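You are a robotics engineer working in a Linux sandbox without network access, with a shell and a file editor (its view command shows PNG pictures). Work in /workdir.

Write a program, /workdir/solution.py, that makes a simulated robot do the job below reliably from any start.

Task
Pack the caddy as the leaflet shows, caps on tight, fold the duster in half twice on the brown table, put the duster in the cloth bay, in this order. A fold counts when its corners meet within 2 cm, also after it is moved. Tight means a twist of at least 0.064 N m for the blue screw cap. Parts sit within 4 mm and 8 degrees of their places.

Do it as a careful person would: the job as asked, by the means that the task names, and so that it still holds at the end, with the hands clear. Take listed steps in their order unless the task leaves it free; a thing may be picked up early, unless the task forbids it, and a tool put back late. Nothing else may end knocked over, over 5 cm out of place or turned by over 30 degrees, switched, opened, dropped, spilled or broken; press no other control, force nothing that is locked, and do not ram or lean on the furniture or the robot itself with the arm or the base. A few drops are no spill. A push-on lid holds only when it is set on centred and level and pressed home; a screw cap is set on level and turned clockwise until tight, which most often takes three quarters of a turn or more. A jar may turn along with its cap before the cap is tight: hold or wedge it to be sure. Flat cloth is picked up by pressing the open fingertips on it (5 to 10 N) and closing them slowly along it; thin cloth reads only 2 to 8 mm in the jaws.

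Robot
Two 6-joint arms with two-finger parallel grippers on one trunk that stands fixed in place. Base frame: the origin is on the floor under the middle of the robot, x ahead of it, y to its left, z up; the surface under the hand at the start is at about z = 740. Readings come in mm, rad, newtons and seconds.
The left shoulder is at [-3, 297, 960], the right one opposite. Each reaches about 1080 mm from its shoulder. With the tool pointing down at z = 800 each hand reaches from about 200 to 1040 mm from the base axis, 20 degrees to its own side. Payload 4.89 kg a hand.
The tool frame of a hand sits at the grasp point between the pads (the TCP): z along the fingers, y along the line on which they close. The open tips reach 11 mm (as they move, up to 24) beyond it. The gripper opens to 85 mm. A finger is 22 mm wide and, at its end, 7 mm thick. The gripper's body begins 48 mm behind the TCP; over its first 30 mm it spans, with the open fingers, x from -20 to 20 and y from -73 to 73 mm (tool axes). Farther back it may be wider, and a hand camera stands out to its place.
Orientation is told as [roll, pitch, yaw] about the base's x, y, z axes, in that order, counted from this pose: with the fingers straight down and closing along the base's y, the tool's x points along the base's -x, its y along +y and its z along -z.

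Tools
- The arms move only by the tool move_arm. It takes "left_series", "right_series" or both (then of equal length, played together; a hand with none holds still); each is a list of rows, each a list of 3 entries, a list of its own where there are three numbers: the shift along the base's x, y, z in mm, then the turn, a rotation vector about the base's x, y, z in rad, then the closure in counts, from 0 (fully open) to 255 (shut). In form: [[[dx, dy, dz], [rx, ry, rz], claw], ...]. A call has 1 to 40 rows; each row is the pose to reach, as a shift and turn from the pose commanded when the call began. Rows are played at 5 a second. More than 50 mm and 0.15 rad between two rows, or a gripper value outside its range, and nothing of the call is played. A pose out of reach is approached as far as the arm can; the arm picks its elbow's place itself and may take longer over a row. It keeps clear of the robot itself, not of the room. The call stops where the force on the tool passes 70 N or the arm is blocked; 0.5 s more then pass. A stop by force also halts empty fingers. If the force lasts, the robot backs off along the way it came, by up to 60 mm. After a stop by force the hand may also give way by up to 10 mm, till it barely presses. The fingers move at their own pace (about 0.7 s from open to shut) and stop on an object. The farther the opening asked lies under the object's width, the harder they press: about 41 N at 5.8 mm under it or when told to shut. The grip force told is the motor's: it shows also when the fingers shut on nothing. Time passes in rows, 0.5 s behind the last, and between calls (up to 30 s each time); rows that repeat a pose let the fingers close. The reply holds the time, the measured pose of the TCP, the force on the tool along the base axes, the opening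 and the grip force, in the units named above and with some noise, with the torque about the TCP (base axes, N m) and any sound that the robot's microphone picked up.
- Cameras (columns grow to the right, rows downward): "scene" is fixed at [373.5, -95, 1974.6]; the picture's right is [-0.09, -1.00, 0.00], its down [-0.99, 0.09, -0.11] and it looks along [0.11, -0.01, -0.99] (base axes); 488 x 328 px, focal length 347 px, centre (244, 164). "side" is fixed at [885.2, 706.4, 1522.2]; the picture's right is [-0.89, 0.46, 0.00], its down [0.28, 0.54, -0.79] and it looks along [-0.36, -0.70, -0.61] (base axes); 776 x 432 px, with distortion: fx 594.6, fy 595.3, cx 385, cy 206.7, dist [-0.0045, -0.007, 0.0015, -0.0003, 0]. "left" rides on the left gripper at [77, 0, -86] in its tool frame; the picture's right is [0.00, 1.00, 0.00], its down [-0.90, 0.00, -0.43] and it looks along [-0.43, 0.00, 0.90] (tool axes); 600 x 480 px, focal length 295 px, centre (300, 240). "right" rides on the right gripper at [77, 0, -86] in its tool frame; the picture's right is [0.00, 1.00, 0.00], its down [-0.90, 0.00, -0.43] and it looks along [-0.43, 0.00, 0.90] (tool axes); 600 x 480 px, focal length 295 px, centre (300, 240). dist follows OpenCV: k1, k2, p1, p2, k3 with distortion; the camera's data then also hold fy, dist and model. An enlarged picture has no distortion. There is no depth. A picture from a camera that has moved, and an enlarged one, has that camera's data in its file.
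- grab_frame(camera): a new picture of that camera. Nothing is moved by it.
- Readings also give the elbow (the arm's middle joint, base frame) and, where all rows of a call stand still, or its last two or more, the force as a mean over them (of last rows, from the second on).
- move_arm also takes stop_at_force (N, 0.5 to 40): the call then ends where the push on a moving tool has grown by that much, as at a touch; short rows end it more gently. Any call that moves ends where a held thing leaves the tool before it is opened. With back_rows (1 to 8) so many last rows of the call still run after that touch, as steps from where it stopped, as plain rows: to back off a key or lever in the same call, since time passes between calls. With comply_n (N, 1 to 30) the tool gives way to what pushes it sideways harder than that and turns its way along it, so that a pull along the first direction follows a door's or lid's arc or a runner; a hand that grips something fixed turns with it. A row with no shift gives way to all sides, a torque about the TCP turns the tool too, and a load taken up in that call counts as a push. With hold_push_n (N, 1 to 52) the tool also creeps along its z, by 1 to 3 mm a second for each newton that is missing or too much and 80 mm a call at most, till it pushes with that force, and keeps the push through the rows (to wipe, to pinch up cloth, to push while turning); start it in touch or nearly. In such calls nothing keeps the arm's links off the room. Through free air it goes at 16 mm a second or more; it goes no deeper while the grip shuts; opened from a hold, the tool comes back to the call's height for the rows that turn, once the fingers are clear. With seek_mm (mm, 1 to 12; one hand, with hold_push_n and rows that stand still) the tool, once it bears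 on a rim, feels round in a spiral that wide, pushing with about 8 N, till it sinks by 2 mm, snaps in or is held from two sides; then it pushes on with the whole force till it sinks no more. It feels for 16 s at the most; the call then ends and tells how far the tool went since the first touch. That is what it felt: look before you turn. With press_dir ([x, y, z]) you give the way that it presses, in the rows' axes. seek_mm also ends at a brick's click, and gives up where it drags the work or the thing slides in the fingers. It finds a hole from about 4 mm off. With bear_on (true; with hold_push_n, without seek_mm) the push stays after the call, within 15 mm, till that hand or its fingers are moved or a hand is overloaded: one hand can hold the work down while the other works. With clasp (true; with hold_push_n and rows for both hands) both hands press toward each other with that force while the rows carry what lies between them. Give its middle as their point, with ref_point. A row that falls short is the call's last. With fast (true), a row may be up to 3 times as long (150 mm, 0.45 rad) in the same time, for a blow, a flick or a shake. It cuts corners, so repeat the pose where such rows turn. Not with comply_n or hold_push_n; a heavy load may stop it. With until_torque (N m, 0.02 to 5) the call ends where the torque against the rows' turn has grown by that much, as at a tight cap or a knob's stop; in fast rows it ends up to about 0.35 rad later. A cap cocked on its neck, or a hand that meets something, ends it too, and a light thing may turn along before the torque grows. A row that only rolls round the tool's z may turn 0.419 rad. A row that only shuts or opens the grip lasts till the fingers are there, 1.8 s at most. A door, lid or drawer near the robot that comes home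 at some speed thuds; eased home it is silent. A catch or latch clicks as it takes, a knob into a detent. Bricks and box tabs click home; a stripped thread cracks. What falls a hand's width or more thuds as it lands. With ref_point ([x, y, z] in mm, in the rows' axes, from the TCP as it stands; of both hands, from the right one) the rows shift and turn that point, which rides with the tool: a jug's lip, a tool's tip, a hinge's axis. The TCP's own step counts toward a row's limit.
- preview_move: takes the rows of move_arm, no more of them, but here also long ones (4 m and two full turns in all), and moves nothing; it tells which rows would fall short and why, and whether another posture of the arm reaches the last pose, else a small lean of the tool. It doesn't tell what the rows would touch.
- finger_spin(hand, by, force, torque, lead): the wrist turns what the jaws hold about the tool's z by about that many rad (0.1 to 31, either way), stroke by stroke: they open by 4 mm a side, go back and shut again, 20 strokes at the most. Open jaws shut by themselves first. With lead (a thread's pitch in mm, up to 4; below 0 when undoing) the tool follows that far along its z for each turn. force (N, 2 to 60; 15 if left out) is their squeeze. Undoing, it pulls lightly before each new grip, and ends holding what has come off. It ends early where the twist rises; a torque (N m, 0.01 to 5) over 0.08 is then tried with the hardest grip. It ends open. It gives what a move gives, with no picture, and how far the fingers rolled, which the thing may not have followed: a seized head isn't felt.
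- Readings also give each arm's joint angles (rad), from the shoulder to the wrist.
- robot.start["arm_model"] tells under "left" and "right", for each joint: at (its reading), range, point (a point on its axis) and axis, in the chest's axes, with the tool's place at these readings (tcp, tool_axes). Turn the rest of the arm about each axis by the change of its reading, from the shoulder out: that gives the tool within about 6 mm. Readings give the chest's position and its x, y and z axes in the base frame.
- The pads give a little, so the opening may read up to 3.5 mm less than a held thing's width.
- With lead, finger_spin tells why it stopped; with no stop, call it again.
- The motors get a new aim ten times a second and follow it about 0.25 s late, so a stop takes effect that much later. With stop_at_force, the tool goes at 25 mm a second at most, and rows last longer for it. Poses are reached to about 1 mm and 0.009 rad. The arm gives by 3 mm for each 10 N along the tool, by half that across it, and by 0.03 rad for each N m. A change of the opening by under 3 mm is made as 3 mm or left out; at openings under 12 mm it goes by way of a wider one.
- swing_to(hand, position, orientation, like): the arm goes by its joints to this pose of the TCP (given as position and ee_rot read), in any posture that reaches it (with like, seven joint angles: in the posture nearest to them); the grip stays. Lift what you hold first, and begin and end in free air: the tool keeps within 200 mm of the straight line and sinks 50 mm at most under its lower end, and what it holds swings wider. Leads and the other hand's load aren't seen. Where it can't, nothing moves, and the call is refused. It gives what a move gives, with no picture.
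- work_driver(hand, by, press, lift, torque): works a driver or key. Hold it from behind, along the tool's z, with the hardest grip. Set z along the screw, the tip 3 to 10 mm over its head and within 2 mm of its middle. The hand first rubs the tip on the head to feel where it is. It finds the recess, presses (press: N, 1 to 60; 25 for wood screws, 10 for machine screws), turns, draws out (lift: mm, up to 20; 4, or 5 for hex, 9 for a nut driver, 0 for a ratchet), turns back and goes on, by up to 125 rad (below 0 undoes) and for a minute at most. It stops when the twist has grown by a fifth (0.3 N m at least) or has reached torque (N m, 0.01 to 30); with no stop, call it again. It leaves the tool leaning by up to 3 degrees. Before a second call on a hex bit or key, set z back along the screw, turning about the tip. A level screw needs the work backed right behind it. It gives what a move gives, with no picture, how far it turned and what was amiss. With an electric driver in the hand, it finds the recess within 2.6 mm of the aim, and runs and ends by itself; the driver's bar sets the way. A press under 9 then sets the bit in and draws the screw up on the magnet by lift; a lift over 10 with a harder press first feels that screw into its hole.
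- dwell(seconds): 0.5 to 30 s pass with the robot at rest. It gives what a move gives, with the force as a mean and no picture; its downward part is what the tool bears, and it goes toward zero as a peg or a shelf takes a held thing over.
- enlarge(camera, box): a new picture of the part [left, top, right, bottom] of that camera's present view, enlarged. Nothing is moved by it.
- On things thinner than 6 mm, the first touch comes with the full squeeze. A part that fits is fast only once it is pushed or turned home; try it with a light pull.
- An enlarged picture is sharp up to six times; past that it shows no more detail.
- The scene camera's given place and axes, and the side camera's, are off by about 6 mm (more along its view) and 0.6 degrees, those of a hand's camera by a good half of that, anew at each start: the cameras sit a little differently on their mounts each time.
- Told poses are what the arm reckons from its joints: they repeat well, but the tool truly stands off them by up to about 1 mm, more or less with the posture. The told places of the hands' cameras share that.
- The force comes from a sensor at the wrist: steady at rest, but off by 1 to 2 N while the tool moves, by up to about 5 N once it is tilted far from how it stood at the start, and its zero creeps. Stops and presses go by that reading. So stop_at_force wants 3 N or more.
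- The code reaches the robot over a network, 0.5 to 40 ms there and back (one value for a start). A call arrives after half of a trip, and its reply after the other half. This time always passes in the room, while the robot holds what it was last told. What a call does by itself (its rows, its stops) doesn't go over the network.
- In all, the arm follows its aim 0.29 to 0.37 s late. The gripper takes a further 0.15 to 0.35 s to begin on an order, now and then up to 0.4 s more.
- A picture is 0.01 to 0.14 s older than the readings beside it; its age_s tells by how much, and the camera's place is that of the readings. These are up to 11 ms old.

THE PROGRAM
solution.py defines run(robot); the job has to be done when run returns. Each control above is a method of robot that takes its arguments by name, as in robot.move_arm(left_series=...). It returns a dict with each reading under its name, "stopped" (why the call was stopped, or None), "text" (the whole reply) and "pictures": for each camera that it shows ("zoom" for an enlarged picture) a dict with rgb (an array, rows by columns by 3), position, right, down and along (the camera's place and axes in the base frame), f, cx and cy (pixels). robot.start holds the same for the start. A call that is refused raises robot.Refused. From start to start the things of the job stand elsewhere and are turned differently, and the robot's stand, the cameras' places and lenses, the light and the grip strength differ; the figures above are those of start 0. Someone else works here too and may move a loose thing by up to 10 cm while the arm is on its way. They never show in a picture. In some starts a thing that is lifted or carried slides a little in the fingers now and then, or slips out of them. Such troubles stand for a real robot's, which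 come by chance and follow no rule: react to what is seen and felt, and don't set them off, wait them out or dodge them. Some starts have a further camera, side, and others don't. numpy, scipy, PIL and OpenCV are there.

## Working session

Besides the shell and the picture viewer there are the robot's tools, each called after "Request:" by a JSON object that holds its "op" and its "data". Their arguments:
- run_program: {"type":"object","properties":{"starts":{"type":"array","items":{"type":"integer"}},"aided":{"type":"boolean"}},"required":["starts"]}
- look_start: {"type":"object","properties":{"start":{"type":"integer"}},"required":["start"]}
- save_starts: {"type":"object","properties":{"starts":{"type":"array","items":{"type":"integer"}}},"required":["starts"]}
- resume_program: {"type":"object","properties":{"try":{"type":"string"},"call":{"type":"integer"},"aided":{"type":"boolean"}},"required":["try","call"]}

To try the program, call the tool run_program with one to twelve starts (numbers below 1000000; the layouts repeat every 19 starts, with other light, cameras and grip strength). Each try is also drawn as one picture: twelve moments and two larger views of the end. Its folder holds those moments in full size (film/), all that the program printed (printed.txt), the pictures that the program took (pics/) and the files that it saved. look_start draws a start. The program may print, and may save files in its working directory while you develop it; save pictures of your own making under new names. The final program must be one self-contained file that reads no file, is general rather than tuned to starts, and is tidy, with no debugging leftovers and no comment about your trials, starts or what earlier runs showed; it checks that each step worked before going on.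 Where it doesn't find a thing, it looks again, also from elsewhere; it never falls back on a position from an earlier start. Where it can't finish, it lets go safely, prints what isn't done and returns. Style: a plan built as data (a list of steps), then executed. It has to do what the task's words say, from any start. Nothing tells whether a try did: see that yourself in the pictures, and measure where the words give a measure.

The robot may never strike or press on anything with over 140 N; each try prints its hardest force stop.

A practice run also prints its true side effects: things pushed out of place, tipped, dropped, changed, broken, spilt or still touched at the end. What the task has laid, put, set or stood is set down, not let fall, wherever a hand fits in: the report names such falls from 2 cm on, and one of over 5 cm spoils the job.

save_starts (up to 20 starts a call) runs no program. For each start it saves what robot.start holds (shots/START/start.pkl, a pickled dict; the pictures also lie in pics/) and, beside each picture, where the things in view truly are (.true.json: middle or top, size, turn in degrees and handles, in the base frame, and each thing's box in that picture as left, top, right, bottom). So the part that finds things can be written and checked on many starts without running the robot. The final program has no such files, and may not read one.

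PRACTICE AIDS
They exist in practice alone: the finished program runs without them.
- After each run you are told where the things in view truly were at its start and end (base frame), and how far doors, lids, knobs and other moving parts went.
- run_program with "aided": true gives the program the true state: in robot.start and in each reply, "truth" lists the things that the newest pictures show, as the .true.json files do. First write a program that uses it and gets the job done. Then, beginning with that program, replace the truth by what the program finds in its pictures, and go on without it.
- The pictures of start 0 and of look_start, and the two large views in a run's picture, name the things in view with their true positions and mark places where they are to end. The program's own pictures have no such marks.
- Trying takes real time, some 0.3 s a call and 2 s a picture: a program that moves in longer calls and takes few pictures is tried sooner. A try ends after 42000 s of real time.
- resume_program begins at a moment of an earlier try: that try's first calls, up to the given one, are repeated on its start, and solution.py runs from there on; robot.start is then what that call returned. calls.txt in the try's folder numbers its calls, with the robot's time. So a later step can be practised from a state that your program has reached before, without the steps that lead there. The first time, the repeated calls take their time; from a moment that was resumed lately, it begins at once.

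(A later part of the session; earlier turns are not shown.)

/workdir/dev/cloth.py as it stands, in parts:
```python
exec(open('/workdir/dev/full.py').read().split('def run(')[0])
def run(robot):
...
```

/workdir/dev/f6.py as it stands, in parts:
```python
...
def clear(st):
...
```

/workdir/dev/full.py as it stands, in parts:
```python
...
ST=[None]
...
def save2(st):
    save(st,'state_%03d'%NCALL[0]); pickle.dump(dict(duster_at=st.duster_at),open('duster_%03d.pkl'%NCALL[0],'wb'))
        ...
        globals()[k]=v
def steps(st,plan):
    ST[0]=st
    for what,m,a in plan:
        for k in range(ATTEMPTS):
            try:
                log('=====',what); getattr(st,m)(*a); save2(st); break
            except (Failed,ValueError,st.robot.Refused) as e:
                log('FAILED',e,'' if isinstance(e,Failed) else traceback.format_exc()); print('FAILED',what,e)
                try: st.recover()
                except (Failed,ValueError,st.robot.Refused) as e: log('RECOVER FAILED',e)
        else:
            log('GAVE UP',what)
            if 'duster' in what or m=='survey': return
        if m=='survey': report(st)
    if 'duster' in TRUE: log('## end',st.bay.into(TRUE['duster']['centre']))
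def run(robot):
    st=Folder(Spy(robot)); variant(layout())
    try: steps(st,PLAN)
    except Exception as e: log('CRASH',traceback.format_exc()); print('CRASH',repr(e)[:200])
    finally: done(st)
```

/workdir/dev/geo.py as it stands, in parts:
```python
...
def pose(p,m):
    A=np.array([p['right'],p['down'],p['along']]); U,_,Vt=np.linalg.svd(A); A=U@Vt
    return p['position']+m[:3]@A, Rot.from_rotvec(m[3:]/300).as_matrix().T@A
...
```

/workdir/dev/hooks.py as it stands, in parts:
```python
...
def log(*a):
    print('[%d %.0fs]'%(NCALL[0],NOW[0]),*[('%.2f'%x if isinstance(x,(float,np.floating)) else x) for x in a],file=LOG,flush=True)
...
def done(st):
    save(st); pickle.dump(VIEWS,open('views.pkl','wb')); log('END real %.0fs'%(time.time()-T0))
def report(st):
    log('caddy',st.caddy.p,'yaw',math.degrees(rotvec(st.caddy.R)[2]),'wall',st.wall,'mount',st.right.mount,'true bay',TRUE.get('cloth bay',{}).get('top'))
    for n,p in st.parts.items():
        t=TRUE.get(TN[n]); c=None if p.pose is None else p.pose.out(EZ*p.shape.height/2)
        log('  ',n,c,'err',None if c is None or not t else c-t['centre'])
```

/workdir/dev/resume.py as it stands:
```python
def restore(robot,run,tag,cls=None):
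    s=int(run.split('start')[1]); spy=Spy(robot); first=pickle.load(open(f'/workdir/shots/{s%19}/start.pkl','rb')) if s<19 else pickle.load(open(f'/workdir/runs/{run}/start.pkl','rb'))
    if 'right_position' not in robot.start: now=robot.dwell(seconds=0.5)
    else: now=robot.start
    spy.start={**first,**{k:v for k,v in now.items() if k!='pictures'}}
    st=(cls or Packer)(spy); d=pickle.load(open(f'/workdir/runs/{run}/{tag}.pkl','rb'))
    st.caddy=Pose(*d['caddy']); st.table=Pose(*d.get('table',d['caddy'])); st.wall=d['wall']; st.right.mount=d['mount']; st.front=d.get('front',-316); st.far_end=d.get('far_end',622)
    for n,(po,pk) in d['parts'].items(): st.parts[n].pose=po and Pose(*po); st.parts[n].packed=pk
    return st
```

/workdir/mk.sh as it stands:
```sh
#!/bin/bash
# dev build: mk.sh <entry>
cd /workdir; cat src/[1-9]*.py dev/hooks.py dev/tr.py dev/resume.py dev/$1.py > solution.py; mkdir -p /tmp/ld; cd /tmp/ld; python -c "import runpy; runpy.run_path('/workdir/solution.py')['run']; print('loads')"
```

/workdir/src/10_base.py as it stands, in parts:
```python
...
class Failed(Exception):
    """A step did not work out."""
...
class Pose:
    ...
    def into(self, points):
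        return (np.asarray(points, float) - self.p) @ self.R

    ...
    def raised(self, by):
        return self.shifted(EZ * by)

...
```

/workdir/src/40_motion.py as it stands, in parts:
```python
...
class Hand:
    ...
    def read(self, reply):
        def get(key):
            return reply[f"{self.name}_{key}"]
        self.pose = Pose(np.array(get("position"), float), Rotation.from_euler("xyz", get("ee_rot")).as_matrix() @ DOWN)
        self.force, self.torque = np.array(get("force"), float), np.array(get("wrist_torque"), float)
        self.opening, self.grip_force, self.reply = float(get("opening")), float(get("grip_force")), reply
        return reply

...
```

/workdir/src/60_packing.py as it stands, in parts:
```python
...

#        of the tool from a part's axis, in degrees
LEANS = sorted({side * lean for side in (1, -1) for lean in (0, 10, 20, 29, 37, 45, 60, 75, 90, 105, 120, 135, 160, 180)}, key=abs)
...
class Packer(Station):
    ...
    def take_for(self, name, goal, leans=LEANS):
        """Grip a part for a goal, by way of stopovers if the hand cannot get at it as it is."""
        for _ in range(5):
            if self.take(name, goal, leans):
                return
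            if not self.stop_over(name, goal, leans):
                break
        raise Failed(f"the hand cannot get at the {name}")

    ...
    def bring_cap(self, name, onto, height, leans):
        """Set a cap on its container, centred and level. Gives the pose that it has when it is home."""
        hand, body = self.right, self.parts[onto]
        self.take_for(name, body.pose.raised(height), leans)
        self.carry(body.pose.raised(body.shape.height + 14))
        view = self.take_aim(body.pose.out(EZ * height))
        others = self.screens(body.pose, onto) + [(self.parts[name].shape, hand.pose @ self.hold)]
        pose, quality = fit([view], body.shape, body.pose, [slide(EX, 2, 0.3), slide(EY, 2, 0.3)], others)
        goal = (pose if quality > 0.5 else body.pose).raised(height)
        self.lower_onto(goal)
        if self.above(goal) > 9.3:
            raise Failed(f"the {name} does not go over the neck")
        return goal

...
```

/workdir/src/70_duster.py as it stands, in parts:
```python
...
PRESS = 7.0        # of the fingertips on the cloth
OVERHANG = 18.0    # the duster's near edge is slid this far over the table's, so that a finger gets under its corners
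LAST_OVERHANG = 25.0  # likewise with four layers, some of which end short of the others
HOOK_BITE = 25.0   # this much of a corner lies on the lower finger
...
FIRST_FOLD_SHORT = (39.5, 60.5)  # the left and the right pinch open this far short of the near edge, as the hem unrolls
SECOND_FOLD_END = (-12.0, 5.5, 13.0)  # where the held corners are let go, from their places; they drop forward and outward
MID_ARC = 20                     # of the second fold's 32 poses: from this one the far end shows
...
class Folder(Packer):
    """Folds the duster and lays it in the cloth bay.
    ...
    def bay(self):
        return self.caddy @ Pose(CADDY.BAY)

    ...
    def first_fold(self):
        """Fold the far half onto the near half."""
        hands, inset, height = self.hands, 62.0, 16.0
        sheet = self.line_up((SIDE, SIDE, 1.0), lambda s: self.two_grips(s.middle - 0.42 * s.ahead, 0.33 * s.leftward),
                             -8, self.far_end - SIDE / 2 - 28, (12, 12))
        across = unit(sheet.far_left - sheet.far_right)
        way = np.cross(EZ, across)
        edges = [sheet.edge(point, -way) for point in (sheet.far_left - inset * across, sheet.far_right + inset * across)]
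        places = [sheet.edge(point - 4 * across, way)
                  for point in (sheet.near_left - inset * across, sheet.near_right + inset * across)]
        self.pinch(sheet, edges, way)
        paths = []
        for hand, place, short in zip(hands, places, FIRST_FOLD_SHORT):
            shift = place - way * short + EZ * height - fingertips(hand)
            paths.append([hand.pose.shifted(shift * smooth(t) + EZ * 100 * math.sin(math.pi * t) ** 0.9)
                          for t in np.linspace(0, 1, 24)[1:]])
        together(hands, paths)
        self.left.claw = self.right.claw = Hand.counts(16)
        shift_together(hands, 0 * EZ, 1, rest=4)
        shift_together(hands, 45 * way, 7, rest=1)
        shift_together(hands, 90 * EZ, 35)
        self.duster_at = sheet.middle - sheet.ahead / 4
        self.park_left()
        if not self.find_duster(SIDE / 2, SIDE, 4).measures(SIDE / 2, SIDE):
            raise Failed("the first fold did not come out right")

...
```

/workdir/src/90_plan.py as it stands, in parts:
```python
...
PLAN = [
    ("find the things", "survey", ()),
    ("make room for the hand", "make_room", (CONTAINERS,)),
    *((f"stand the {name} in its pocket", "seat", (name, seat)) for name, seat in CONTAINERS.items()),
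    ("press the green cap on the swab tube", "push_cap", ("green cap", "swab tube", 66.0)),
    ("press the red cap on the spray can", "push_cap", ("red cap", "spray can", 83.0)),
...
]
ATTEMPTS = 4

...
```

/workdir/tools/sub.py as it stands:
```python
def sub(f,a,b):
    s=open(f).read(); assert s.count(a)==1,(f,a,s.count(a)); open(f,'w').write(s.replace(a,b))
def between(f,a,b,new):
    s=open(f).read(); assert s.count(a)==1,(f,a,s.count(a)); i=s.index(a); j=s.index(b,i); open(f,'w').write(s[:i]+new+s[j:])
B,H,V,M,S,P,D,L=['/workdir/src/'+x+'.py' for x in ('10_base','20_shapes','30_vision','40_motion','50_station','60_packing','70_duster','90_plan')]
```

```bash
cd /workdir; python - <<'E'
exec(open('/workdir/tools/sub.py').read())
sub(D,'OVERHANG = 18.0 ','OVERHANG = 19.5 ')
sub(D,'LAST_OVERHANG = 25.0','LAST_OVERHANG = 24.0')
sub(D,'(-12.0, 5.5, 13.0)','(-12.0, 8.5, 13.0)')
sub(D,'self.hands, 62.0, 16.0','self.hands, 64.5, 16.0')
sub(P,'''#        of the tool from a part's axis, in degrees''','''class Blocked(Failed):
    """The step cannot be done until something else has been."""


#        of the tool from a part's axis, in degrees''')
sub(P,'raise Failed(f"the hand cannot get at the {name}")','raise Blocked(f"the hand cannot get at the {name}")')
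sub(P,'''        self.take_for(name, body.pose.raised(height), leans)
''','''        if not body.packed:
            raise Blocked(f"the {onto} is not in its pocket")
        self.take_for(name, body.pose.raised(height), leans)
''')
s=open(L).read(); i=s.index('ATTEMPTS = 4')
open(L,'w').write(s[:i]+'''IN_ANY_ORDER = ("seat", "push_cap", "screw_cap")  # one of these may go ahead while an earlier one is blocked
ATTEMPTS = 4


def attempt(worker, method, *arguments):
    """Run a step once. Gives what went wrong, or None."""
    try:
        getattr(worker, method)(*arguments)
    except (Failed, ValueError, worker.robot.Refused) as trouble:
        return trouble
    return None


def carry_out(worker, plan):
    """Work through the steps, trying again where one fails. Gives those that are not done."""
    to_do, blocked, failures = list(plan), [], []
    while to_do:
        step = next((step for step in to_do if step not in blocked), None)
        if step is None or (blocked and step[1] not in IN_ANY_ORDER) or failures.count(step) == ATTEMPTS:
            break
        what, method, arguments = step
        trouble = attempt(worker, method, *arguments)
        if trouble is None:
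            to_do.remove(step)
            blocked.clear()
            continue
        print(f"Could not {what}: {trouble}.")
        if isinstance(trouble, Blocked):
            blocked.append(step)
        else:
            failures.append(step)
            attempt(worker, "recover")
    return to_do


def run(robot):
    not_done = carry_out(Folder(robot), PLAN)
    if not_done:
        print("Not done: " + "; ".join(what for what, _, _ in not_done) + ".")
    else:
        print("The caddy is packed, and the duster lies folded in the cloth bay.")
''')
F='/workdir/dev/full.py'
between(F,'def steps(st,plan):','def run(robot):','''def attempt(st,m,*a):
    if m!='recover': log('=====',[w for w,mm,aa in PLAN if mm==m and aa==a][0])
    try: getattr(st,m)(*a)
    except (Failed,ValueError,st.robot.Refused) as e:
        log('FAILED' if m!='recover' else 'RECOVER FAILED',e,'' if isinstance(e,Failed) else traceback.format_exc()); return e
    if m!='recover': save2(st)
    if m=='survey': report(st)
def steps(st,plan):
    ST[0]=st; rest=carry_out(st,plan)
    if rest: log('GAVE UP',rest[0][0]); print('GAVE UP',rest[0][0])
    elif 'duster' in TRUE: log('## end',st.bay.into(TRUE['duster']['centre']))
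''')
E
cat dev/variant; ./mk.sh full
```

```text
{}
loads
```

Request:
{"op": "run_program", "data": {"starts": [64,45,40,59,48,67,54,73,58,79,41,57], "aided": true}}

```text
start 64: the program ran to its end; ended at 851 s after 370 calls; force stops 0; side effects: none; picture: runs/062_start64/film.png
truly, at the start (base frame, mm): dropper bottle middle [461.0, -157.0, 785.0], turned -103.0 degrees; red spray can middle [311.0, -93.0, 793.0], turned 116.0 degrees; dust blower middle [427.0, -336.0, 796.0], turned -159.0 degrees; polish jar middle [452.0, -419.0, 764.0], turned -75.0 degrees; swab tube middle [486.0, -579.0, 778.0], turned 178.0 degrees; soft dusting brush middle [340.0, -473.0, 759.0], turned -8.0 degrees; stiff flux brush middle [376.0, -478.0, 759.0], turned -8.0 degrees; blue screw cap middle [468.0, -216.0, 750.0], turned -124.0 degrees; red snap cap middle [345.0, -271.0, 755.0], turned 174.0 degrees; green push cap middle [337.0, -332.0, 748.0], turned 151.0 degrees; duster middle [533.0, 80.0, 741.0], its own corners [[368.0, 249.0, 742.0], [367.0, -74.0, 741.0], [690.0, -82.0, 741.0], [691.0, 241.0, 741.0]], 100% lying open; brown table top [644.0, -170.0, 740.0], turned -90.0 degrees; cloth bay top [609.0, -283.0, 746.0], turned -90.0 degrees; brush rest middle [361.0, -461.0, 749.0], turned -98.0 degrees; teal caddy middle [609.0, -360.0, 766.0], turned -90.0 degrees; label middle [552.0, 375.0, 815.0], turned -90.0 degrees
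truly, at the end (base frame, mm): dropper bottle middle [540.0, -428.0, 791.0], turned -131.0 degrees; red spray can middle [541.0, -499.0, 799.0], turned 144.0 degrees; dust blower middle [608.0, -428.0, 802.0], turned -159.0 degrees; polish jar middle [609.0, -500.0, 770.0], turned -75.0 degrees; swab tube middle [676.0, -501.0, 784.0], turned 179.0 degrees; soft dusting brush middle [679.0, -408.0, 816.0], turned -56.0 degrees; stiff flux brush middle [679.0, -452.0, 816.0], turned 4.0 degrees; blue screw cap middle [540.0, -428.0, 831.0], turned -154.0 degrees; red snap cap middle [541.0, -499.0, 844.0], turned 175.0 degrees; green push cap middle [676.0, -501.0, 820.0], turned 152.0 degrees; duster middle [617.0, -279.0, 751.0], its own corners [[692.0, -360.0, 747.0], [675.0, -357.0, 747.0], [684.0, -357.0, 750.0], [682.0, -359.0, 753.0]], 27% lying open; brown table top [644.0, -170.0, 740.0], turned -90.0 degrees; cloth bay top [609.0, -283.0, 746.0], turned -90.0 degrees; cleaning kit leaflet middle [830.0, -310.0, 873.0], turned -89.0 degrees; teal caddy middle [609.0, -360.0, 766.0], turned -90.0 degrees; label middle [552.0, 375.0, 815.0], turned -90.0 degrees
truly, parts that move: mailer right inner wall turns from 90 (shut) to 0 (open) degrees: 0 at the start, 0 to 0 on the way, 0 at the end; mailer right wall top turns from 90 (shut) to 0 (open) degrees: 0 at the start, 0 to 0 on the way, 0 at the end
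Could not stand the spray can in its pocket: the spray can slipped out of the jaws.

start 45: the program ran to its end; ended at 855 s after 355 calls; force stops 0; side effects: none; picture: runs/062_start45/film.png
truly, at the start (base frame, mm): dropper bottle middle [461.0, -157.0, 785.0], turned -103.0 degrees; red spray can middle [311.0, -93.0, 793.0], turned 116.0 degrees; dust blower middle [427.0, -336.0, 796.0], turned -159.0 degrees; polish jar middle [452.0, -419.0, 764.0], turned -75.0 degrees; swab tube middle [486.0, -579.0, 778.0], turned 178.0 degrees; soft dusting brush middle [340.0, -473.0, 759.0], turned -8.0 degrees; stiff flux brush middle [376.0, -478.0, 759.0], turned -8.0 degrees; blue screw cap middle [468.0, -216.0, 750.0], turned -124.0 degrees; red snap cap middle [345.0, -271.0, 755.0], turned 174.0 degrees; green push cap middle [337.0, -332.0, 748.0], turned 151.0 degrees; duster middle [533.0, 80.0, 741.0], its own corners [[368.0, 249.0, 742.0], [367.0, -74.0, 741.0], [690.0, -82.0, 741.0], [691.0, 241.0, 741.0]], 100% lying open; brown table top [644.0, -170.0, 740.0], turned -90.0 degrees; cloth bay top [609.0, -283.0, 746.0], turned -90.0 degrees; brush rest middle [361.0, -461.0, 749.0], turned -98.0 degrees; teal caddy middle [609.0, -360.0, 766.0], turned -90.0 degrees; cleaning kit leaflet middle [830.0, -310.0, 873.0], turned -89.0 degrees
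truly, at the end (base frame, mm): dropper bottle middle [541.0, -429.0, 791.0], turned -141.0 degrees; red spray can middle [542.0, -501.0, 799.0], turned 116.0 degrees; dust blower middle [609.0, -428.0, 802.0], turned -160.0 degrees; polish jar middle [609.0, -500.0, 770.0], turned -75.0 degrees; swab tube middle [676.0, -499.0, 784.0], turned 179.0 degrees; soft dusting brush middle [679.0, -408.0, 816.0], turned -55.0 degrees; stiff flux brush middle [679.0, -452.0, 816.0], turned -7.0 degrees; blue screw cap middle [541.0, -429.0, 831.0], turned -164.0 degrees; red snap cap middle [542.0, -501.0, 844.0], turned 174.0 degrees; green push cap middle [676.0, -499.0, 820.0], turned 153.0 degrees; duster middle [616.0, -277.0, 750.0], its own corners [[697.0, -355.0, 750.0], [686.0, -350.0, 747.0], [695.0, -349.0, 747.0], [698.0, -356.0, 748.0]], 27% lying open; brown table top [644.0, -170.0, 740.0], turned -90.0 degrees; cloth bay top [609.0, -283.0, 746.0], turned -90.0 degrees; cleaning kit leaflet middle [830.0, -310.0, 873.0], turned -89.0 degrees; teal caddy middle [609.0, -360.0, 766.0], turned -90.0 degrees; label middle [552.0, 375.0, 815.0], turned -90.0 degrees
truly, parts that move: mailer right outer wall turns from 90 (shut) to 0 (open) degrees: -0 at the start, -0 to -0 on the way, -0 at the end; mailer right back ear turns from 90 (shut) to 0 (open) degrees: 0 at the start, 0 to 0 on the way, 0 at the end; mailer right inner wall turns from 90 (shut) to 0 (open) degrees: 0 at the start, 0 to 0 on the way, 0 at the end; mailer right wall top turns from 90 (shut) to 0 (open) degrees: 0 at the start, 0 to 0 on the way, 0 at the end

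start 40: the program ran to its end; ended at 929 s after 413 calls; force stops 0; side effects: none; picture: runs/062_start40/film.png
truly, at the start (base frame, mm): dropper bottle middle [447.0, -169.0, 785.0], turned -148.0 degrees; red spray can middle [425.0, -260.0, 793.0], turned -79.0 degrees; dust blower middle [445.0, -377.0, 796.0], turned -66.0 degrees; polish jar middle [442.0, -506.0, 764.0], turned -73.0 degrees; swab tube middle [500.0, -575.0, 778.0], turned 102.0 degrees; soft dusting brush middle [337.0, -445.0, 759.0], turned 5.0 degrees; stiff flux brush middle [373.0, -442.0, 759.0], turned 5.0 degrees; blue screw cap middle [382.0, -158.0, 750.0], turned 176.0 degrees; red snap cap middle [341.0, -270.0, 755.0], turned -101.0 degrees; green push cap middle [370.0, -337.0, 748.0], turned -84.0 degrees; duster middle [538.0, 67.0, 741.0], its own corners [[350.0, 211.0, 742.0], [394.0, -109.0, 741.0], [715.0, -72.0, 741.0], [671.0, 248.0, 741.0]], 100% lying open; brown table top [644.0, -170.0, 740.0], turned -90.0 degrees; cloth bay top [609.0, -283.0, 746.0], turned -90.0 degrees; brush rest middle [355.0, -428.0, 749.0], turned -85.0 degrees; teal caddy middle [609.0, -360.0, 766.0], turned -90.0 degrees; cleaning kit leaflet middle [859.0, -245.0, 873.0], turned -87.0 degrees
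truly, at the end (base frame, mm): dropper bottle middle [542.0, -429.0, 791.0], turned 81.0 degrees; red spray can middle [541.0, -500.0, 799.0], turned -79.0 degrees; dust blower middle [609.0, -428.0, 802.0], turned -64.0 degrees; polish jar middle [610.0, -500.0, 770.0], turned -74.0 degrees; swab tube middle [677.0, -499.0, 784.0], turned 104.0 degrees; soft dusting brush middle [680.0, -409.0, 816.0], turned -25.0 degrees; stiff flux brush middle [680.0, -452.0, 816.0], turned -5.0 degrees; blue screw cap middle [542.0, -429.0, 831.0], turned 49.0 degrees; red snap cap middle [541.0, -500.0, 844.0], turned -106.0 degrees; green push cap middle [677.0, -499.0, 820.0], turned -85.0 degrees; duster middle [622.0, -282.0, 751.0], its own corners [[699.0, -360.0, 747.0], [691.0, -357.0, 747.0], [694.0, -358.0, 748.0], [686.0, -358.0, 753.0]], 26% lying open; brown table top [644.0, -170.0, 740.0], turned -90.0 degrees; cloth bay top [609.0, -283.0, 746.0], turned -90.0 degrees; cleaning kit leaflet middle [859.0, -245.0, 873.0], turned -87.0 degrees; teal caddy middle [609.0, -360.0, 766.0], turned -90.0 degrees; label middle [552.0, 375.0, 815.0], turned -90.0 degrees
truly, parts that move: mailer right inner wall turns from 90 (shut) to 0 (open) degrees: 0 at the start, 0 to 0 on the way, 0 at the end; mailer right wall top turns from 90 (shut) to 0 (open) degrees: 0 at the start, 0 to 0 on the way, 0 at the end

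start 59: the program ran to its end; ended at 854 s after 366 calls; force stops 0; side effects: none; picture: runs/062_start59/film.png
truly, at the start (base frame, mm): dropper bottle middle [447.0, -169.0, 785.0], turned -148.0 degrees; red spray can middle [425.0, -260.0, 793.0], turned -79.0 degrees; dust blower middle [445.0, -377.0, 796.0], turned -66.0 degrees; polish jar middle [442.0, -506.0, 764.0], turned -73.0 degrees; swab tube middle [500.0, -574.0, 778.0], turned 102.0 degrees; soft dusting brush middle [337.0, -445.0, 759.0], turned 5.0 degrees; stiff flux brush middle [373.0, -442.0, 759.0], turned 5.0 degrees; blue screw cap middle [382.0, -158.0, 750.0], turned 176.0 degrees; red snap cap middle [341.0, -270.0, 755.0], turned -101.0 degrees; green push cap middle [371.0, -337.0, 748.0], turned -84.0 degrees; duster middle [538.0, 67.0, 741.0], its own corners [[350.0, 212.0, 742.0], [394.0, -109.0, 741.0], [715.0, -72.0, 741.0], [671.0, 249.0, 741.0]], 100% lying open; brown table top [644.0, -170.0, 740.0], turned -90.0 degrees; cloth bay top [609.0, -283.0, 746.0], turned -90.0 degrees; brush rest middle [355.0, -428.0, 749.0], turned -85.0 degrees; teal caddy middle [609.0, -360.0, 766.0], turned -90.0 degrees; cleaning kit leaflet middle [859.0, -245.0, 873.0], turned -87.0 degrees
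truly, at the end (base frame, mm): dropper bottle middle [542.0, -427.0, 791.0], turned -169.0 degrees; red spray can middle [542.0, -500.0, 799.0], turned -79.0 degrees; dust blower middle [609.0, -428.0, 802.0], turned -66.0 degrees; polish jar middle [609.0, -499.0, 770.0], turned -73.0 degrees; swab tube middle [677.0, -500.0, 784.0], turned 103.0 degrees; soft dusting brush middle [680.0, -409.0, 816.0], turned -96.0 degrees; stiff flux brush middle [680.0, -452.0, 816.0], turned -37.0 degrees; blue screw cap middle [542.0, -427.0, 831.0], turned 155.0 degrees; red snap cap middle [542.0, -500.0, 844.0], turned -101.0 degrees; green push cap middle [677.0, -500.0, 820.0], turned -84.0 degrees; duster middle [633.0, -276.0, 752.0], its own corners [[687.0, -365.0, 753.0], [685.0, -356.0, 747.0], [687.0, -358.0, 750.0], [682.0, -356.0, 755.0]], 24% lying open; brown table top [644.0, -170.0, 740.0], turned -90.0 degrees; cloth bay top [609.0, -283.0, 746.0], turned -90.0 degrees; cleaning kit leaflet middle [859.0, -245.0, 873.0], turned -87.0 degrees; teal caddy middle [609.0, -360.0, 766.0], turned -90.0 degrees; label middle [552.0, 375.0, 815.0], turned -90.0 degrees
truly, parts that move: mailer right inner wall turns from 90 (shut) to 0 (open) degrees: 0 at the start, 0 to 0 on the way, 0 at the end; mailer right wall top turns from 90 (shut) to 0 (open) degrees: 0 at the start, 0 to 0 on the way, 0 at the end

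start 48: the program ran to its end; ended at 923 s after 418 calls; force stops 0; side effects: none; picture: runs/062_start48/film.png
truly, at the start (base frame, mm): dropper bottle middle [426.0, -310.0, 785.0], turned -79.0 degrees; red spray can middle [434.0, -378.0, 793.0], turned -79.0 degrees; dust blower middle [431.0, -478.0, 796.0], turned -79.0 degrees; polish jar middle [352.0, -247.0, 764.0], turned 94.0 degrees; swab tube middle [491.0, -689.0, 778.0], turned -55.0 degrees; soft dusting brush middle [352.0, -608.0, 759.0], turned -13.0 degrees; stiff flux brush middle [387.0, -616.0, 759.0], turned -13.0 degrees; blue screw cap middle [494.0, -236.0, 750.0], turned 42.0 degrees; red snap cap middle [349.0, -320.0, 755.0], turned -10.0 degrees; green push cap middle [335.0, -394.0, 748.0], turned -100.0 degrees; duster middle [554.0, -30.0, 741.0], its own corners [[378.0, 128.0, 742.0], [397.0, -195.0, 741.0], [720.0, -182.0, 741.0], [701.0, 141.0, 741.0]], 100% lying open; brown table top [644.0, -270.0, 740.0], turned -90.0 degrees; cloth bay top [609.0, -383.0, 746.0], turned -90.0 degrees; brush rest middle [373.0, -597.0, 749.0], turned -103.0 degrees; teal caddy middle [609.0, -460.0, 766.0], turned -90.0 degrees; cleaning kit leaflet middle [841.0, -428.0, 873.0], turned -88.0 degrees
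truly, at the end (base frame, mm): dropper bottle middle [541.0, -529.0, 791.0], turned 131.0 degrees; red spray can middle [541.0, -600.0, 799.0], turned -79.0 degrees; dust blower middle [609.0, -529.0, 802.0], turned -80.0 degrees; polish jar middle [609.0, -600.0, 770.0], turned 94.0 degrees; swab tube middle [676.0, -600.0, 784.0], turned -55.0 degrees; soft dusting brush middle [679.0, -509.0, 816.0], turned -56.0 degrees; stiff flux brush middle [680.0, -552.0, 816.0], turned -15.0 degrees; blue screw cap middle [541.0, -529.0, 831.0], turned -111.0 degrees; red snap cap middle [541.0, -600.0, 844.0], turned -10.0 degrees; green push cap middle [676.0, -600.0, 820.0], turned -100.0 degrees; duster middle [614.0, -379.0, 751.0], its own corners [[695.0, -457.0, 750.0], [682.0, -453.0, 747.0], [693.0, -453.0, 747.0], [695.0, -458.0, 748.0]], 27% lying open; brown table top [644.0, -270.0, 740.0], turned -90.0 degrees; cloth bay top [609.0, -383.0, 746.0], turned -90.0 degrees; cleaning kit leaflet middle [841.0, -428.0, 873.0], turned -88.0 degrees; teal caddy middle [609.0, -460.0, 766.0], turned -90.0 degrees; mailer right outer wall middle [456.0, 480.0, 741.0], turned to -0.0 degrees (shut 90.0, open 0.0)
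truly, parts that move: mailer right outer wall turns from 90 (shut) to 0 (open) degrees: -0 at the start, -0 to -0 on the way, -0 at the end; mailer right front ear turns from 90 (shut) to 0 (open) degrees: -0 at the start, -0 to -0 on the way, -0 at the end; mailer right wall top turns from 90 (shut) to 0 (open) degrees: 0 at the start, 0 to 0 on the way, 0 at the end

start 67: the program ran to its end; ended at 971 s after 412 calls; force stops 0; side effects: none; picture: runs/062_start67/film.png
truly, at the start (base frame, mm): dropper bottle middle [426.0, -310.0, 785.0], turned -79.0 degrees; red spray can middle [434.0, -378.0, 793.0], turned -79.0 degrees; dust blower middle [431.0, -478.0, 796.0], turned -79.0 degrees; polish jar middle [352.0, -247.0, 764.0], turned 94.0 degrees; swab tube middle [491.0, -689.0, 778.0], turned -55.0 degrees; soft dusting brush middle [352.0, -608.0, 759.0], turned -13.0 degrees; stiff flux brush middle [387.0, -616.0, 759.0], turned -13.0 degrees; blue screw cap middle [494.0, -236.0, 750.0], turned 42.0 degrees; red snap cap middle [349.0, -320.0, 755.0], turned -10.0 degrees; green push cap middle [335.0, -394.0, 748.0], turned -100.0 degrees; duster middle [554.0, -30.0, 741.0], its own corners [[378.0, 128.0, 742.0], [397.0, -195.0, 741.0], [720.0, -182.0, 741.0], [701.0, 141.0, 741.0]], 100% lying open; brown table top [644.0, -270.0, 740.0], turned -90.0 degrees; cloth bay top [609.0, -383.0, 746.0], turned -90.0 degrees; brush rest middle [373.0, -597.0, 749.0], turned -103.0 degrees; label middle [552.0, 275.0, 815.0], turned -90.0 degrees; label feeder middle [595.0, 275.0, 777.0], turned -90.0 degrees
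truly, at the end (base frame, mm): dropper bottle middle [540.0, -528.0, 791.0], turned -122.0 degrees; red spray can middle [541.0, -600.0, 799.0], turned -79.0 degrees; dust blower middle [610.0, -528.0, 802.0], turned -80.0 degrees; polish jar middle [609.0, -600.0, 770.0], turned 94.0 degrees; swab tube middle [678.0, -601.0, 784.0], turned -56.0 degrees; soft dusting brush middle [679.0, -508.0, 816.0], turned -55.0 degrees; stiff flux brush middle [679.0, -552.0, 816.0], turned -14.0 degrees; blue screw cap middle [540.0, -528.0, 831.0], turned -1.0 degrees; red snap cap middle [541.0, -600.0, 844.0], turned -10.0 degrees; green push cap middle [678.0, -601.0, 820.0], turned -98.0 degrees; duster middle [618.0, -376.0, 751.0], its own corners [[691.0, -463.0, 750.0], [682.0, -453.0, 747.0], [686.0, -457.0, 748.0], [693.0, -461.0, 749.0]], 27% lying open; brown table top [644.0, -270.0, 740.0], turned -90.0 degrees; cloth bay top [609.0, -383.0, 746.0], turned -90.0 degrees; cleaning kit leaflet middle [841.0, -428.0, 873.0], turned -88.0 degrees; teal caddy middle [609.0, -460.0, 766.0], turned -90.0 degrees; mailer right outer wall middle [456.0, 480.0, 741.0], turned to -0.0 degrees (shut 90.0, open 0.0)
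truly, parts that move: mailer right outer wall turns from 90 (shut) to 0 (open) degrees: -0 at the start, -0 to -0 on the way, -0 at the end; mailer right front ear turns from 90 (shut) to 0 (open) degrees: -0 at the start, -0 to -0 on the way, -0 at the end; mailer right wall top turns from 90 (shut) to 0 (open) degrees: 0 at the start, 0 to 0 on the way, 0 at the end
Could not stand the blue brush in the left socket: the blue brush does not go into its place.

start 54: the program ran to its end; ended at 969 s after 409 calls; force stops 0; side effects: none; picture: runs/062_start54/film.png
truly, at the start (base frame, mm): dropper bottle middle [422.0, -198.0, 785.0], turned 20.0 degrees; red spray can middle [451.0, -320.0, 793.0], turned 176.0 degrees; dust blower middle [451.0, -407.0, 796.0], turned -81.0 degrees; polish jar middle [456.0, -488.0, 764.0], turned -88.0 degrees; swab tube middle [440.0, -551.0, 778.0], turned -160.0 degrees; soft dusting brush middle [342.0, -503.0, 759.0], turned -3.0 degrees; stiff flux brush middle [378.0, -506.0, 759.0], turned -3.0 degrees; blue screw cap middle [355.0, -201.0, 750.0], turned -77.0 degrees; red snap cap middle [360.0, -322.0, 755.0], turned 147.0 degrees; green push cap middle [344.0, -389.0, 748.0], turned -6.0 degrees; duster middle [528.0, 26.0, 741.0], its own corners [[337.0, 167.0, 742.0], [388.0, -153.0, 741.0], [708.0, -109.0, 741.0], [658.0, 210.0, 741.0]], 100% lying open; brown table top [644.0, -220.0, 740.0], turned -90.0 degrees; cloth bay top [609.0, -333.0, 746.0], turned -90.0 degrees; brush rest middle [361.0, -490.0, 749.0], turned -93.0 degrees; teal caddy middle [609.0, -410.0, 766.0], turned -90.0 degrees
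truly, at the end (base frame, mm): dropper bottle middle [540.0, -479.0, 791.0], turned -35.0 degrees; red spray can middle [541.0, -549.0, 799.0], turned 176.0 degrees; dust blower middle [609.0, -478.0, 802.0], turned -60.0 degrees; polish jar middle [609.0, -550.0, 770.0], turned -109.0 degrees; swab tube middle [677.0, -549.0, 784.0], turned -161.0 degrees; soft dusting brush middle [679.0, -459.0, 816.0], turned -60.0 degrees; stiff flux brush middle [679.0, -502.0, 816.0], turned -5.0 degrees; blue screw cap middle [540.0, -479.0, 831.0], turned -133.0 degrees; red snap cap middle [541.0, -549.0, 844.0], turned 147.0 degrees; green push cap middle [677.0, -549.0, 820.0], turned -6.0 degrees; duster middle [617.0, -325.0, 751.0], its own corners [[689.0, -413.0, 749.0], [684.0, -399.0, 747.0], [683.0, -405.0, 749.0], [693.0, -409.0, 747.0]], 27% lying open; brown table top [644.0, -220.0, 740.0], turned -90.0 degrees; cloth bay top [609.0, -333.0, 746.0], turned -90.0 degrees; cleaning kit leaflet middle [850.0, -360.0, 873.0], turned -97.0 degrees; teal caddy middle [609.0, -410.0, 766.0], turned -90.0 degrees; mailer right outer wall middle [456.0, 530.0, 741.0], turned to -0.0 degrees (shut 90.0, open 0.0)
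truly, parts that move: mailer right outer wall turns from 90 (shut) to 0 (open) degrees: -0 at the start, -0 to -0 on the way, -0 at the end; mailer right wall top turns from 90 (shut) to 0 (open) degrees: 0 at the start, 0 to 0 on the way, 0 at the end; mailer right front ear turns from 90 (shut) to 0 (open) degrees: -0 at the start, -0 to -0 on the way, -0 at the end
Could not stand the polish jar in its pocket: the polish jar slipped out of the jaws.
Could not stand the black brush in the right socket: the black brush slipped out of the jaws.

start 73: the program ran to its end; ended at 885 s after 369 calls; force stops 0; side effects: none; picture: runs/062_start73/film.png
truly, at the start (base frame, mm): dropper bottle middle [422.0, -198.0, 785.0], turned 20.0 degrees; red spray can middle [451.0, -320.0, 793.0], turned 176.0 degrees; dust blower middle [451.0, -407.0, 796.0], turned -81.0 degrees; polish jar middle [456.0, -488.0, 764.0], turned -88.0 degrees; swab tube middle [440.0, -551.0, 778.0], turned -160.0 degrees; soft dusting brush middle [342.0, -503.0, 759.0], turned -3.0 degrees; stiff flux brush middle [378.0, -506.0, 759.0], turned -3.0 degrees; blue screw cap middle [355.0, -201.0, 750.0], turned -77.0 degrees; red snap cap middle [360.0, -322.0, 755.0], turned 147.0 degrees; green push cap middle [344.0, -389.0, 748.0], turned -6.0 degrees; duster middle [528.0, 26.0, 741.0], its own corners [[337.0, 167.0, 742.0], [388.0, -153.0, 741.0], [708.0, -109.0, 741.0], [658.0, 210.0, 741.0]], 100% lying open; brown table top [644.0, -220.0, 740.0], turned -90.0 degrees; cloth bay top [609.0, -333.0, 746.0], turned -90.0 degrees; brush rest middle [361.0, -490.0, 749.0], turned -93.0 degrees; teal caddy middle [609.0, -410.0, 766.0], turned -90.0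 degrees
truly, at the end (base frame, mm): dropper bottle middle [541.0, -479.0, 791.0], turned 10.0 degrees; red spray can middle [542.0, -551.0, 799.0], turned 176.0 degrees; dust blower middle [609.0, -478.0, 802.0], turned -60.0 degrees; polish jar middle [609.0, -550.0, 770.0], turned -101.0 degrees; swab tube middle [677.0, -549.0, 784.0], turned -160.0 degrees; soft dusting brush middle [679.0, -459.0, 816.0], turned -49.0 degrees; stiff flux brush middle [680.0, -502.0, 816.0], turned -7.0 degrees; blue screw cap middle [541.0, -479.0, 831.0], turned -90.0 degrees; red snap cap middle [542.0, -551.0, 844.0], turned 147.0 degrees; green push cap middle [677.0, -549.0, 820.0], turned -6.0 degrees; duster middle [625.0, -328.0, 751.0], its own corners [[693.0, -415.0, 753.0], [693.0, -397.0, 748.0], [695.0, -401.0, 750.0], [688.0, -407.0, 752.0]], 26% lying open; brown table top [644.0, -220.0, 740.0], turned -90.0 degrees; cloth bay top [609.0, -333.0, 746.0], turned -90.0 degrees; cleaning kit leaflet middle [850.0, -360.0, 873.0], turned -97.0 degrees; teal caddy middle [609.0, -410.0, 766.0], turned -90.0 degrees; mailer right outer wall middle [456.0, 530.0, 741.0], turned to -0.0 degrees (shut 90.0, open 0.0)
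truly, parts that move: mailer right outer wall turns from 90 (shut) to 0 (open) degrees: -0 at the start, -0 to -0 on the way, -0 at the end; mailer right wall top turns from 90 (shut) to 0 (open) degrees: 0 at the start, 0 to 0 on the way, 0 at the end; mailer right front ear turns from 90 (shut) to 0 (open) degrees: -0 at the start, -0 to -0 on the way, -0 at the end

start 58: the program ran to its end; ended at 909 s after 405 calls; force stops 0; side effects: none; picture: runs/062_start58/film.png
truly, at the start (base frame, mm): dropper bottle middle [515.0, -220.0, 785.0], turned 104.0 degrees; red spray can middle [499.0, -285.0, 793.0], turned -97.0 degrees; dust blower middle [504.0, -374.0, 796.0], turned -99.0 degrees; polish jar middle [503.0, -467.0, 764.0], turned -89.0 degrees; swab tube middle [515.0, -548.0, 778.0], turned -178.0 degrees; soft dusting brush middle [380.0, -454.0, 759.0], turned 5.0 degrees; stiff flux brush middle [416.0, -451.0, 759.0], turned 5.0 degrees; blue screw cap middle [461.0, -177.0, 750.0], turned -1.0 degrees; red snap cap middle [403.0, -265.0, 755.0], turned -92.0 degrees; green push cap middle [402.0, -334.0, 748.0], turned 150.0 degrees; duster middle [589.0, 70.0, 741.0], its own corners [[439.0, 253.0, 742.0], [410.0, -69.0, 741.0], [731.0, -105.0, 741.0], [760.0, 217.0, 741.0]], 100% lying open; brown table top [694.0, -170.0, 740.0], turned -90.0 degrees; cloth bay top [659.0, -283.0, 746.0], turned -90.0 degrees; brush rest middle [398.0, -438.0, 749.0], turned -85.0 degrees; teal caddy middle [659.0, -360.0, 766.0], turned -90.0 degrees; label middle [602.0, 375.0, 815.0], turned -90.0 degrees
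truly, at the end (base frame, mm): dropper bottle middle [592.0, -429.0, 791.0], turned -31.0 degrees; red spray can middle [590.0, -500.0, 799.0], turned -97.0 degrees; dust blower middle [659.0, -428.0, 802.0], turned -87.0 degrees; polish jar middle [659.0, -500.0, 770.0], turned -88.0 degrees; swab tube middle [728.0, -501.0, 784.0], turned -179.0 degrees; soft dusting brush middle [730.0, -409.0, 816.0], turned -61.0 degrees; stiff flux brush middle [729.0, -452.0, 816.0], turned -7.0 degrees; blue screw cap middle [592.0, -429.0, 831.0], turned -134.0 degrees; red snap cap middle [590.0, -500.0, 844.0], turned -91.0 degrees; green push cap middle [728.0, -501.0, 820.0], turned 145.0 degrees; duster middle [666.0, -278.0, 751.0], its own corners [[740.0, -361.0, 748.0], [731.0, -360.0, 747.0], [733.0, -363.0, 749.0], [742.0, -357.0, 747.0]], 26% lying open; brown table top [694.0, -170.0, 740.0], turned -90.0 degrees; cloth bay top [659.0, -283.0, 746.0], turned -90.0 degrees; cleaning kit leaflet middle [889.0, -353.0, 873.0], turned -90.0 degrees; teal caddy middle [659.0, -360.0, 766.0], turned -90.0 degrees; mailer right inner wall middle [506.0, 511.0, 741.0], turned to 0.0 degrees (shut 90.0, open 0.0)
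truly, parts that move: mailer right inner wall turns from 90 (shut) to 0 (open) degrees: 0 at the start, 0 to 0 on the way, 0 at the end; mailer right wall top turns from 90 (shut) to 0 (open) degrees: 0 at the start, 0 to 0 on the way, 0 at the end; mailer right outer wall turns from 90 (shut) to 0 (open) degrees: -0 at the start, -0 to -0 on the way, -0 at the end; mailer right front ear turns from 90 (shut) to 0 (open) degrees: -0 at the start, -0 to -0 on the way, -0 at the end

start 79: the program ran to its end; ended at 836 s after 346 calls; force stops 0; side effects: none; picture: runs/062_start79/film.png
truly, at the start (base frame, mm): dropper bottle middle [614.0, -259.0, 785.0], turned -92.0 degrees; red spray can middle [586.0, -332.0, 793.0], turned -90.0 degrees; dust blower middle [604.0, -444.0, 796.0], turned -102.0 degrees; polish jar middle [602.0, -536.0, 764.0], turned -87.0 degrees; swab tube middle [499.0, -617.0, 778.0], turned -28.0 degrees; soft dusting brush middle [486.0, -509.0, 759.0], turned 0.0 degrees; stiff flux brush middle [522.0, -509.0, 759.0], turned 0.0 degrees; blue screw cap middle [699.0, -194.0, 750.0], turned -167.0 degrees; red snap cap middle [510.0, -319.0, 755.0], turned 51.0 degrees; green push cap middle [527.0, -398.0, 748.0], turned 42.0 degrees; duster middle [707.0, -5.0, 741.0], its own corners [[530.0, 153.0, 742.0], [550.0, -170.0, 741.0], [873.0, -156.0, 741.0], [853.0, 166.0, 741.0]], 100% lying open; brown table top [794.0, -220.0, 740.0], turned -90.0 degrees; cloth bay top [759.0, -333.0, 746.0], turned -90.0 degrees; brush rest middle [505.0, -494.0, 749.0], turned -90.0 degrees; teal caddy middle [759.0, -410.0, 766.0], turned -90.0 degrees; label middle [702.0, 325.0, 815.0], turned -90.0 degrees
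truly, at the end (base frame, mm): dropper bottle middle [692.0, -477.0, 791.0], turned -97.0 degrees; red spray can middle [692.0, -551.0, 799.0], turned -89.0 degrees; dust blower middle [759.0, -478.0, 802.0], turned -102.0 degrees; polish jar middle [760.0, -551.0, 770.0], turned -86.0 degrees; swab tube middle [828.0, -551.0, 784.0], turned -29.0 degrees; soft dusting brush middle [830.0, -459.0, 816.0], turned -60.0 degrees; stiff flux brush middle [829.0, -502.0, 816.0], turned -8.0 degrees; blue screw cap middle [692.0, -477.0, 831.0], turned -169.0 degrees; red snap cap middle [692.0, -551.0, 844.0], turned 51.0 degrees; green push cap middle [828.0, -551.0, 820.0], turned 41.0 degrees; duster middle [766.0, -328.0, 751.0], its own corners [[840.0, -413.0, 748.0], [829.0, -408.0, 747.0], [831.0, -413.0, 749.0], [842.0, -409.0, 747.0]], 27% lying open; brown table top [794.0, -220.0, 740.0], turned -90.0 degrees; cloth bay top [759.0, -333.0, 746.0], turned -90.0 degrees; cleaning kit leaflet middle [999.0, -317.0, 873.0], turned -90.0 degrees; teal caddy middle [759.0, -410.0, 766.0], turned -90.0 degrees; mailer right outer wall middle [606.0, 530.0, 741.0], turned to -0.0 degrees (shut 90.0, open 0.0)
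truly, parts that move: mailer right outer wall turns from 90 (shut) to 0 (open) degrees: -0 at the start, -0 to -0 on the way, -0 at the end; mailer right wall top turns from 90 (shut) to 0 (open) degrees: 0 at the start, 0 to 0 on the way, 0 at the end; mailer right inner wall turns from 90 (shut) to 0 (open) degrees: 0 at the start, 0 to 0 on the way, 0 at the end; mailer right front ear turns from 90 (shut) to 0 (open) degrees: -0 at the start, -0 to -0 on the way, -0 at the end; mailer front wall turns from 90 (shut) to 0 (open) degrees: 0 at the start, 0 to 0 on the way, 0 at the end

start 41: the program ran to its end; ended at 807 s after 344 calls; force stops 0; side effects: none; picture: runs/062_start41/film.png
truly, at the start (base frame, mm): dropper bottle middle [614.0, -259.0, 785.0], turned -92.0 degrees; red spray can middle [586.0, -332.0, 793.0], turned -90.0 degrees; dust blower middle [604.0, -444.0, 796.0], turned -102.0 degrees; polish jar middle [602.0, -536.0, 764.0], turned -87.0 degrees; swab tube middle [499.0, -617.0, 778.0], turned -28.0 degrees; soft dusting brush middle [486.0, -509.0, 759.0], turned 0.0 degrees; stiff flux brush middle [522.0, -509.0, 759.0], turned 0.0 degrees; blue screw cap middle [699.0, -194.0, 750.0], turned -167.0 degrees; red snap cap middle [510.0, -319.0, 755.0], turned 51.0 degrees; green push cap middle [527.0, -398.0, 748.0], turned 42.0 degrees; duster middle [707.0, -5.0, 741.0], its own corners [[530.0, 153.0, 742.0], [550.0, -170.0, 741.0], [873.0, -156.0, 741.0], [853.0, 166.0, 741.0]], 100% lying open; brown table top [794.0, -220.0, 740.0], turned -90.0 degrees; cloth bay top [759.0, -333.0, 746.0], turned -90.0 degrees; brush rest middle [505.0, -494.0, 749.0], turned -90.0 degrees; teal caddy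 middle [759.0, -410.0, 766.0], turned -90.0 degrees; label middle [702.0, 325.0, 815.0], turned -90.0 degrees
truly, at the end (base frame, mm): dropper bottle middle [691.0, -478.0, 791.0], turned -112.0 degrees; red spray can middle [691.0, -550.0, 799.0], turned -90.0 degrees; dust blower middle [759.0, -479.0, 802.0], turned -102.0 degrees; polish jar middle [760.0, -550.0, 770.0], turned -87.0 degrees; swab tube middle [827.0, -550.0, 784.0], turned -29.0 degrees; soft dusting brush middle [830.0, -459.0, 816.0], turned -61.0 degrees; stiff flux brush middle [829.0, -502.0, 816.0], turned -8.0 degrees; blue screw cap middle [691.0, -478.0, 831.0], turned 170.0 degrees; red snap cap middle [691.0, -550.0, 844.0], turned 41.0 degrees; green push cap middle [827.0, -550.0, 820.0], turned 41.0 degrees; duster middle [759.0, -327.0, 751.0], its own corners [[835.0, -407.0, 750.0], [834.0, -404.0, 747.0], [833.0, -407.0, 749.0], [838.0, -399.0, 750.0]], 26% lying open; brown table top [794.0, -220.0, 740.0], turned -90.0 degrees; cloth bay top [759.0, -333.0, 746.0], turned -90.0 degrees; cleaning kit leaflet middle [999.0, -317.0, 873.0], turned -90.0 degrees; teal caddy middle [759.0, -410.0, 766.0], turned -90.0 degrees; mailer right inner wall middle [606.0, 461.0, 741.0], turned to 0.0 degrees (shut 90.0, open 0.0)
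truly, parts that move: mailer right inner wall turns from 90 (shut) to 0 (open) degrees: 0 at the start, 0 to 0 on the way, 0 at the end; mailer right front ear turns from 90 (shut) to 0 (open) degrees: -0 at the start, -0 to -0 on the way, -0 at the end; mailer front wall turns from 90 (shut) to 0 (open) degrees: 0 at the start, 0 to 0 on the way, 0 at the end; mailer right outer wall turns from 90 (shut) to 0 (open) degrees: -0 at the start, -0 to -0 on the way, -0 at the end; mailer right wall top turns from 90 (shut) to 0 (open) degrees: 0 at the start, 0 to 0 on the way, 0 at the end

start 57: the program ran to its end; ended at 910 s after 379 calls; force stops 0; side effects: none; picture: runs/062_start57/film.png
truly, at the start (base frame, mm): dropper bottle middle [524.0, -175.0, 785.0], turned 159.0 degrees; red spray can middle [521.0, -246.0, 793.0], turned -53.0 degrees; dust blower middle [550.0, -386.0, 796.0], turned -77.0 degrees; polish jar middle [549.0, -483.0, 764.0], turned -93.0 degrees; swab tube middle [526.0, -563.0, 778.0], turned -131.0 degrees; soft dusting brush middle [442.0, -434.0, 759.0], turned -2.0 degrees; stiff flux brush middle [478.0, -435.0, 759.0], turned -2.0 degrees; blue screw cap middle [465.0, -153.0, 750.0], turned -114.0 degrees; red snap cap middle [433.0, -266.0, 755.0], turned -157.0 degrees; green push cap middle [587.0, -145.0, 748.0], turned 104.0 degrees; duster middle [630.0, 72.0, 741.0], its own corners [[440.0, 213.0, 742.0], [489.0, -107.0, 741.0], [809.0, -63.0, 741.0], [760.0, 256.0, 741.0]], 100% lying open; brown table top [744.0, -170.0, 740.0], turned -90.0 degrees; cloth bay top [709.0, -283.0, 746.0], turned -90.0 degrees; brush rest middle [461.0, -420.0, 749.0], turned -92.0 degrees; teal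 caddy middle [709.0, -360.0, 766.0], turned -90.0 degrees; label middle [652.0, 375.0, 815.0], turned -90.0 degrees
truly, at the end (base frame, mm): dropper bottle middle [642.0, -427.0, 791.0], turned 116.0 degrees; red spray can middle [641.0, -501.0, 799.0], turned -53.0 degrees; dust blower middle [709.0, -428.0, 802.0], turned -77.0 degrees; polish jar middle [710.0, -500.0, 770.0], turned -93.0 degrees; swab tube middle [779.0, -500.0, 784.0], turned -131.0 degrees; soft dusting brush middle [780.0, -408.0, 816.0], turned -86.0 degrees; stiff flux brush middle [779.0, -452.0, 816.0], turned -7.0 degrees; blue screw cap middle [642.0, -427.0, 831.0], turned -160.0 degrees; red snap cap middle [641.0, -501.0, 844.0], turned -167.0 degrees; green push cap middle [779.0, -500.0, 820.0], turned 105.0 degrees; duster middle [717.0, -281.0, 751.0], its own corners [[791.0, -361.0, 750.0], [790.0, -358.0, 747.0], [790.0, -362.0, 749.0], [792.0, -358.0, 750.0]], 27% lying open; brown table top [744.0, -170.0, 740.0], turned -90.0 degrees; cloth bay top [709.0, -283.0, 746.0], turned -90.0 degrees; cleaning kit leaflet middle [967.0, -317.0, 873.0], turned -92.0 degrees; teal caddy middle [709.0, -360.0, 766.0], turned -90.0 degrees; wire reel middle [504.0, 395.0, 750.0], turned -90.0 degrees
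truly, parts that move: mailer right inner wall turns from 90 (shut) to 0 (open) degrees: 0 at the start, 0 to 0 on the way, 0 at the end; mailer right outer wall turns from 90 (shut) to 0 (open) degrees: -0 at the start, -0 to -0 on the way, -0 at the end; mailer right wall top turns from 90 (shut) to 0 (open) degrees: 0 at the start, 0 to 0 on the way, 0 at the end; mailer right front ear turns from 90 (shut) to 0 (open) degrees: -0 at the start, -0 to -0 on the way, -0 at the end
```

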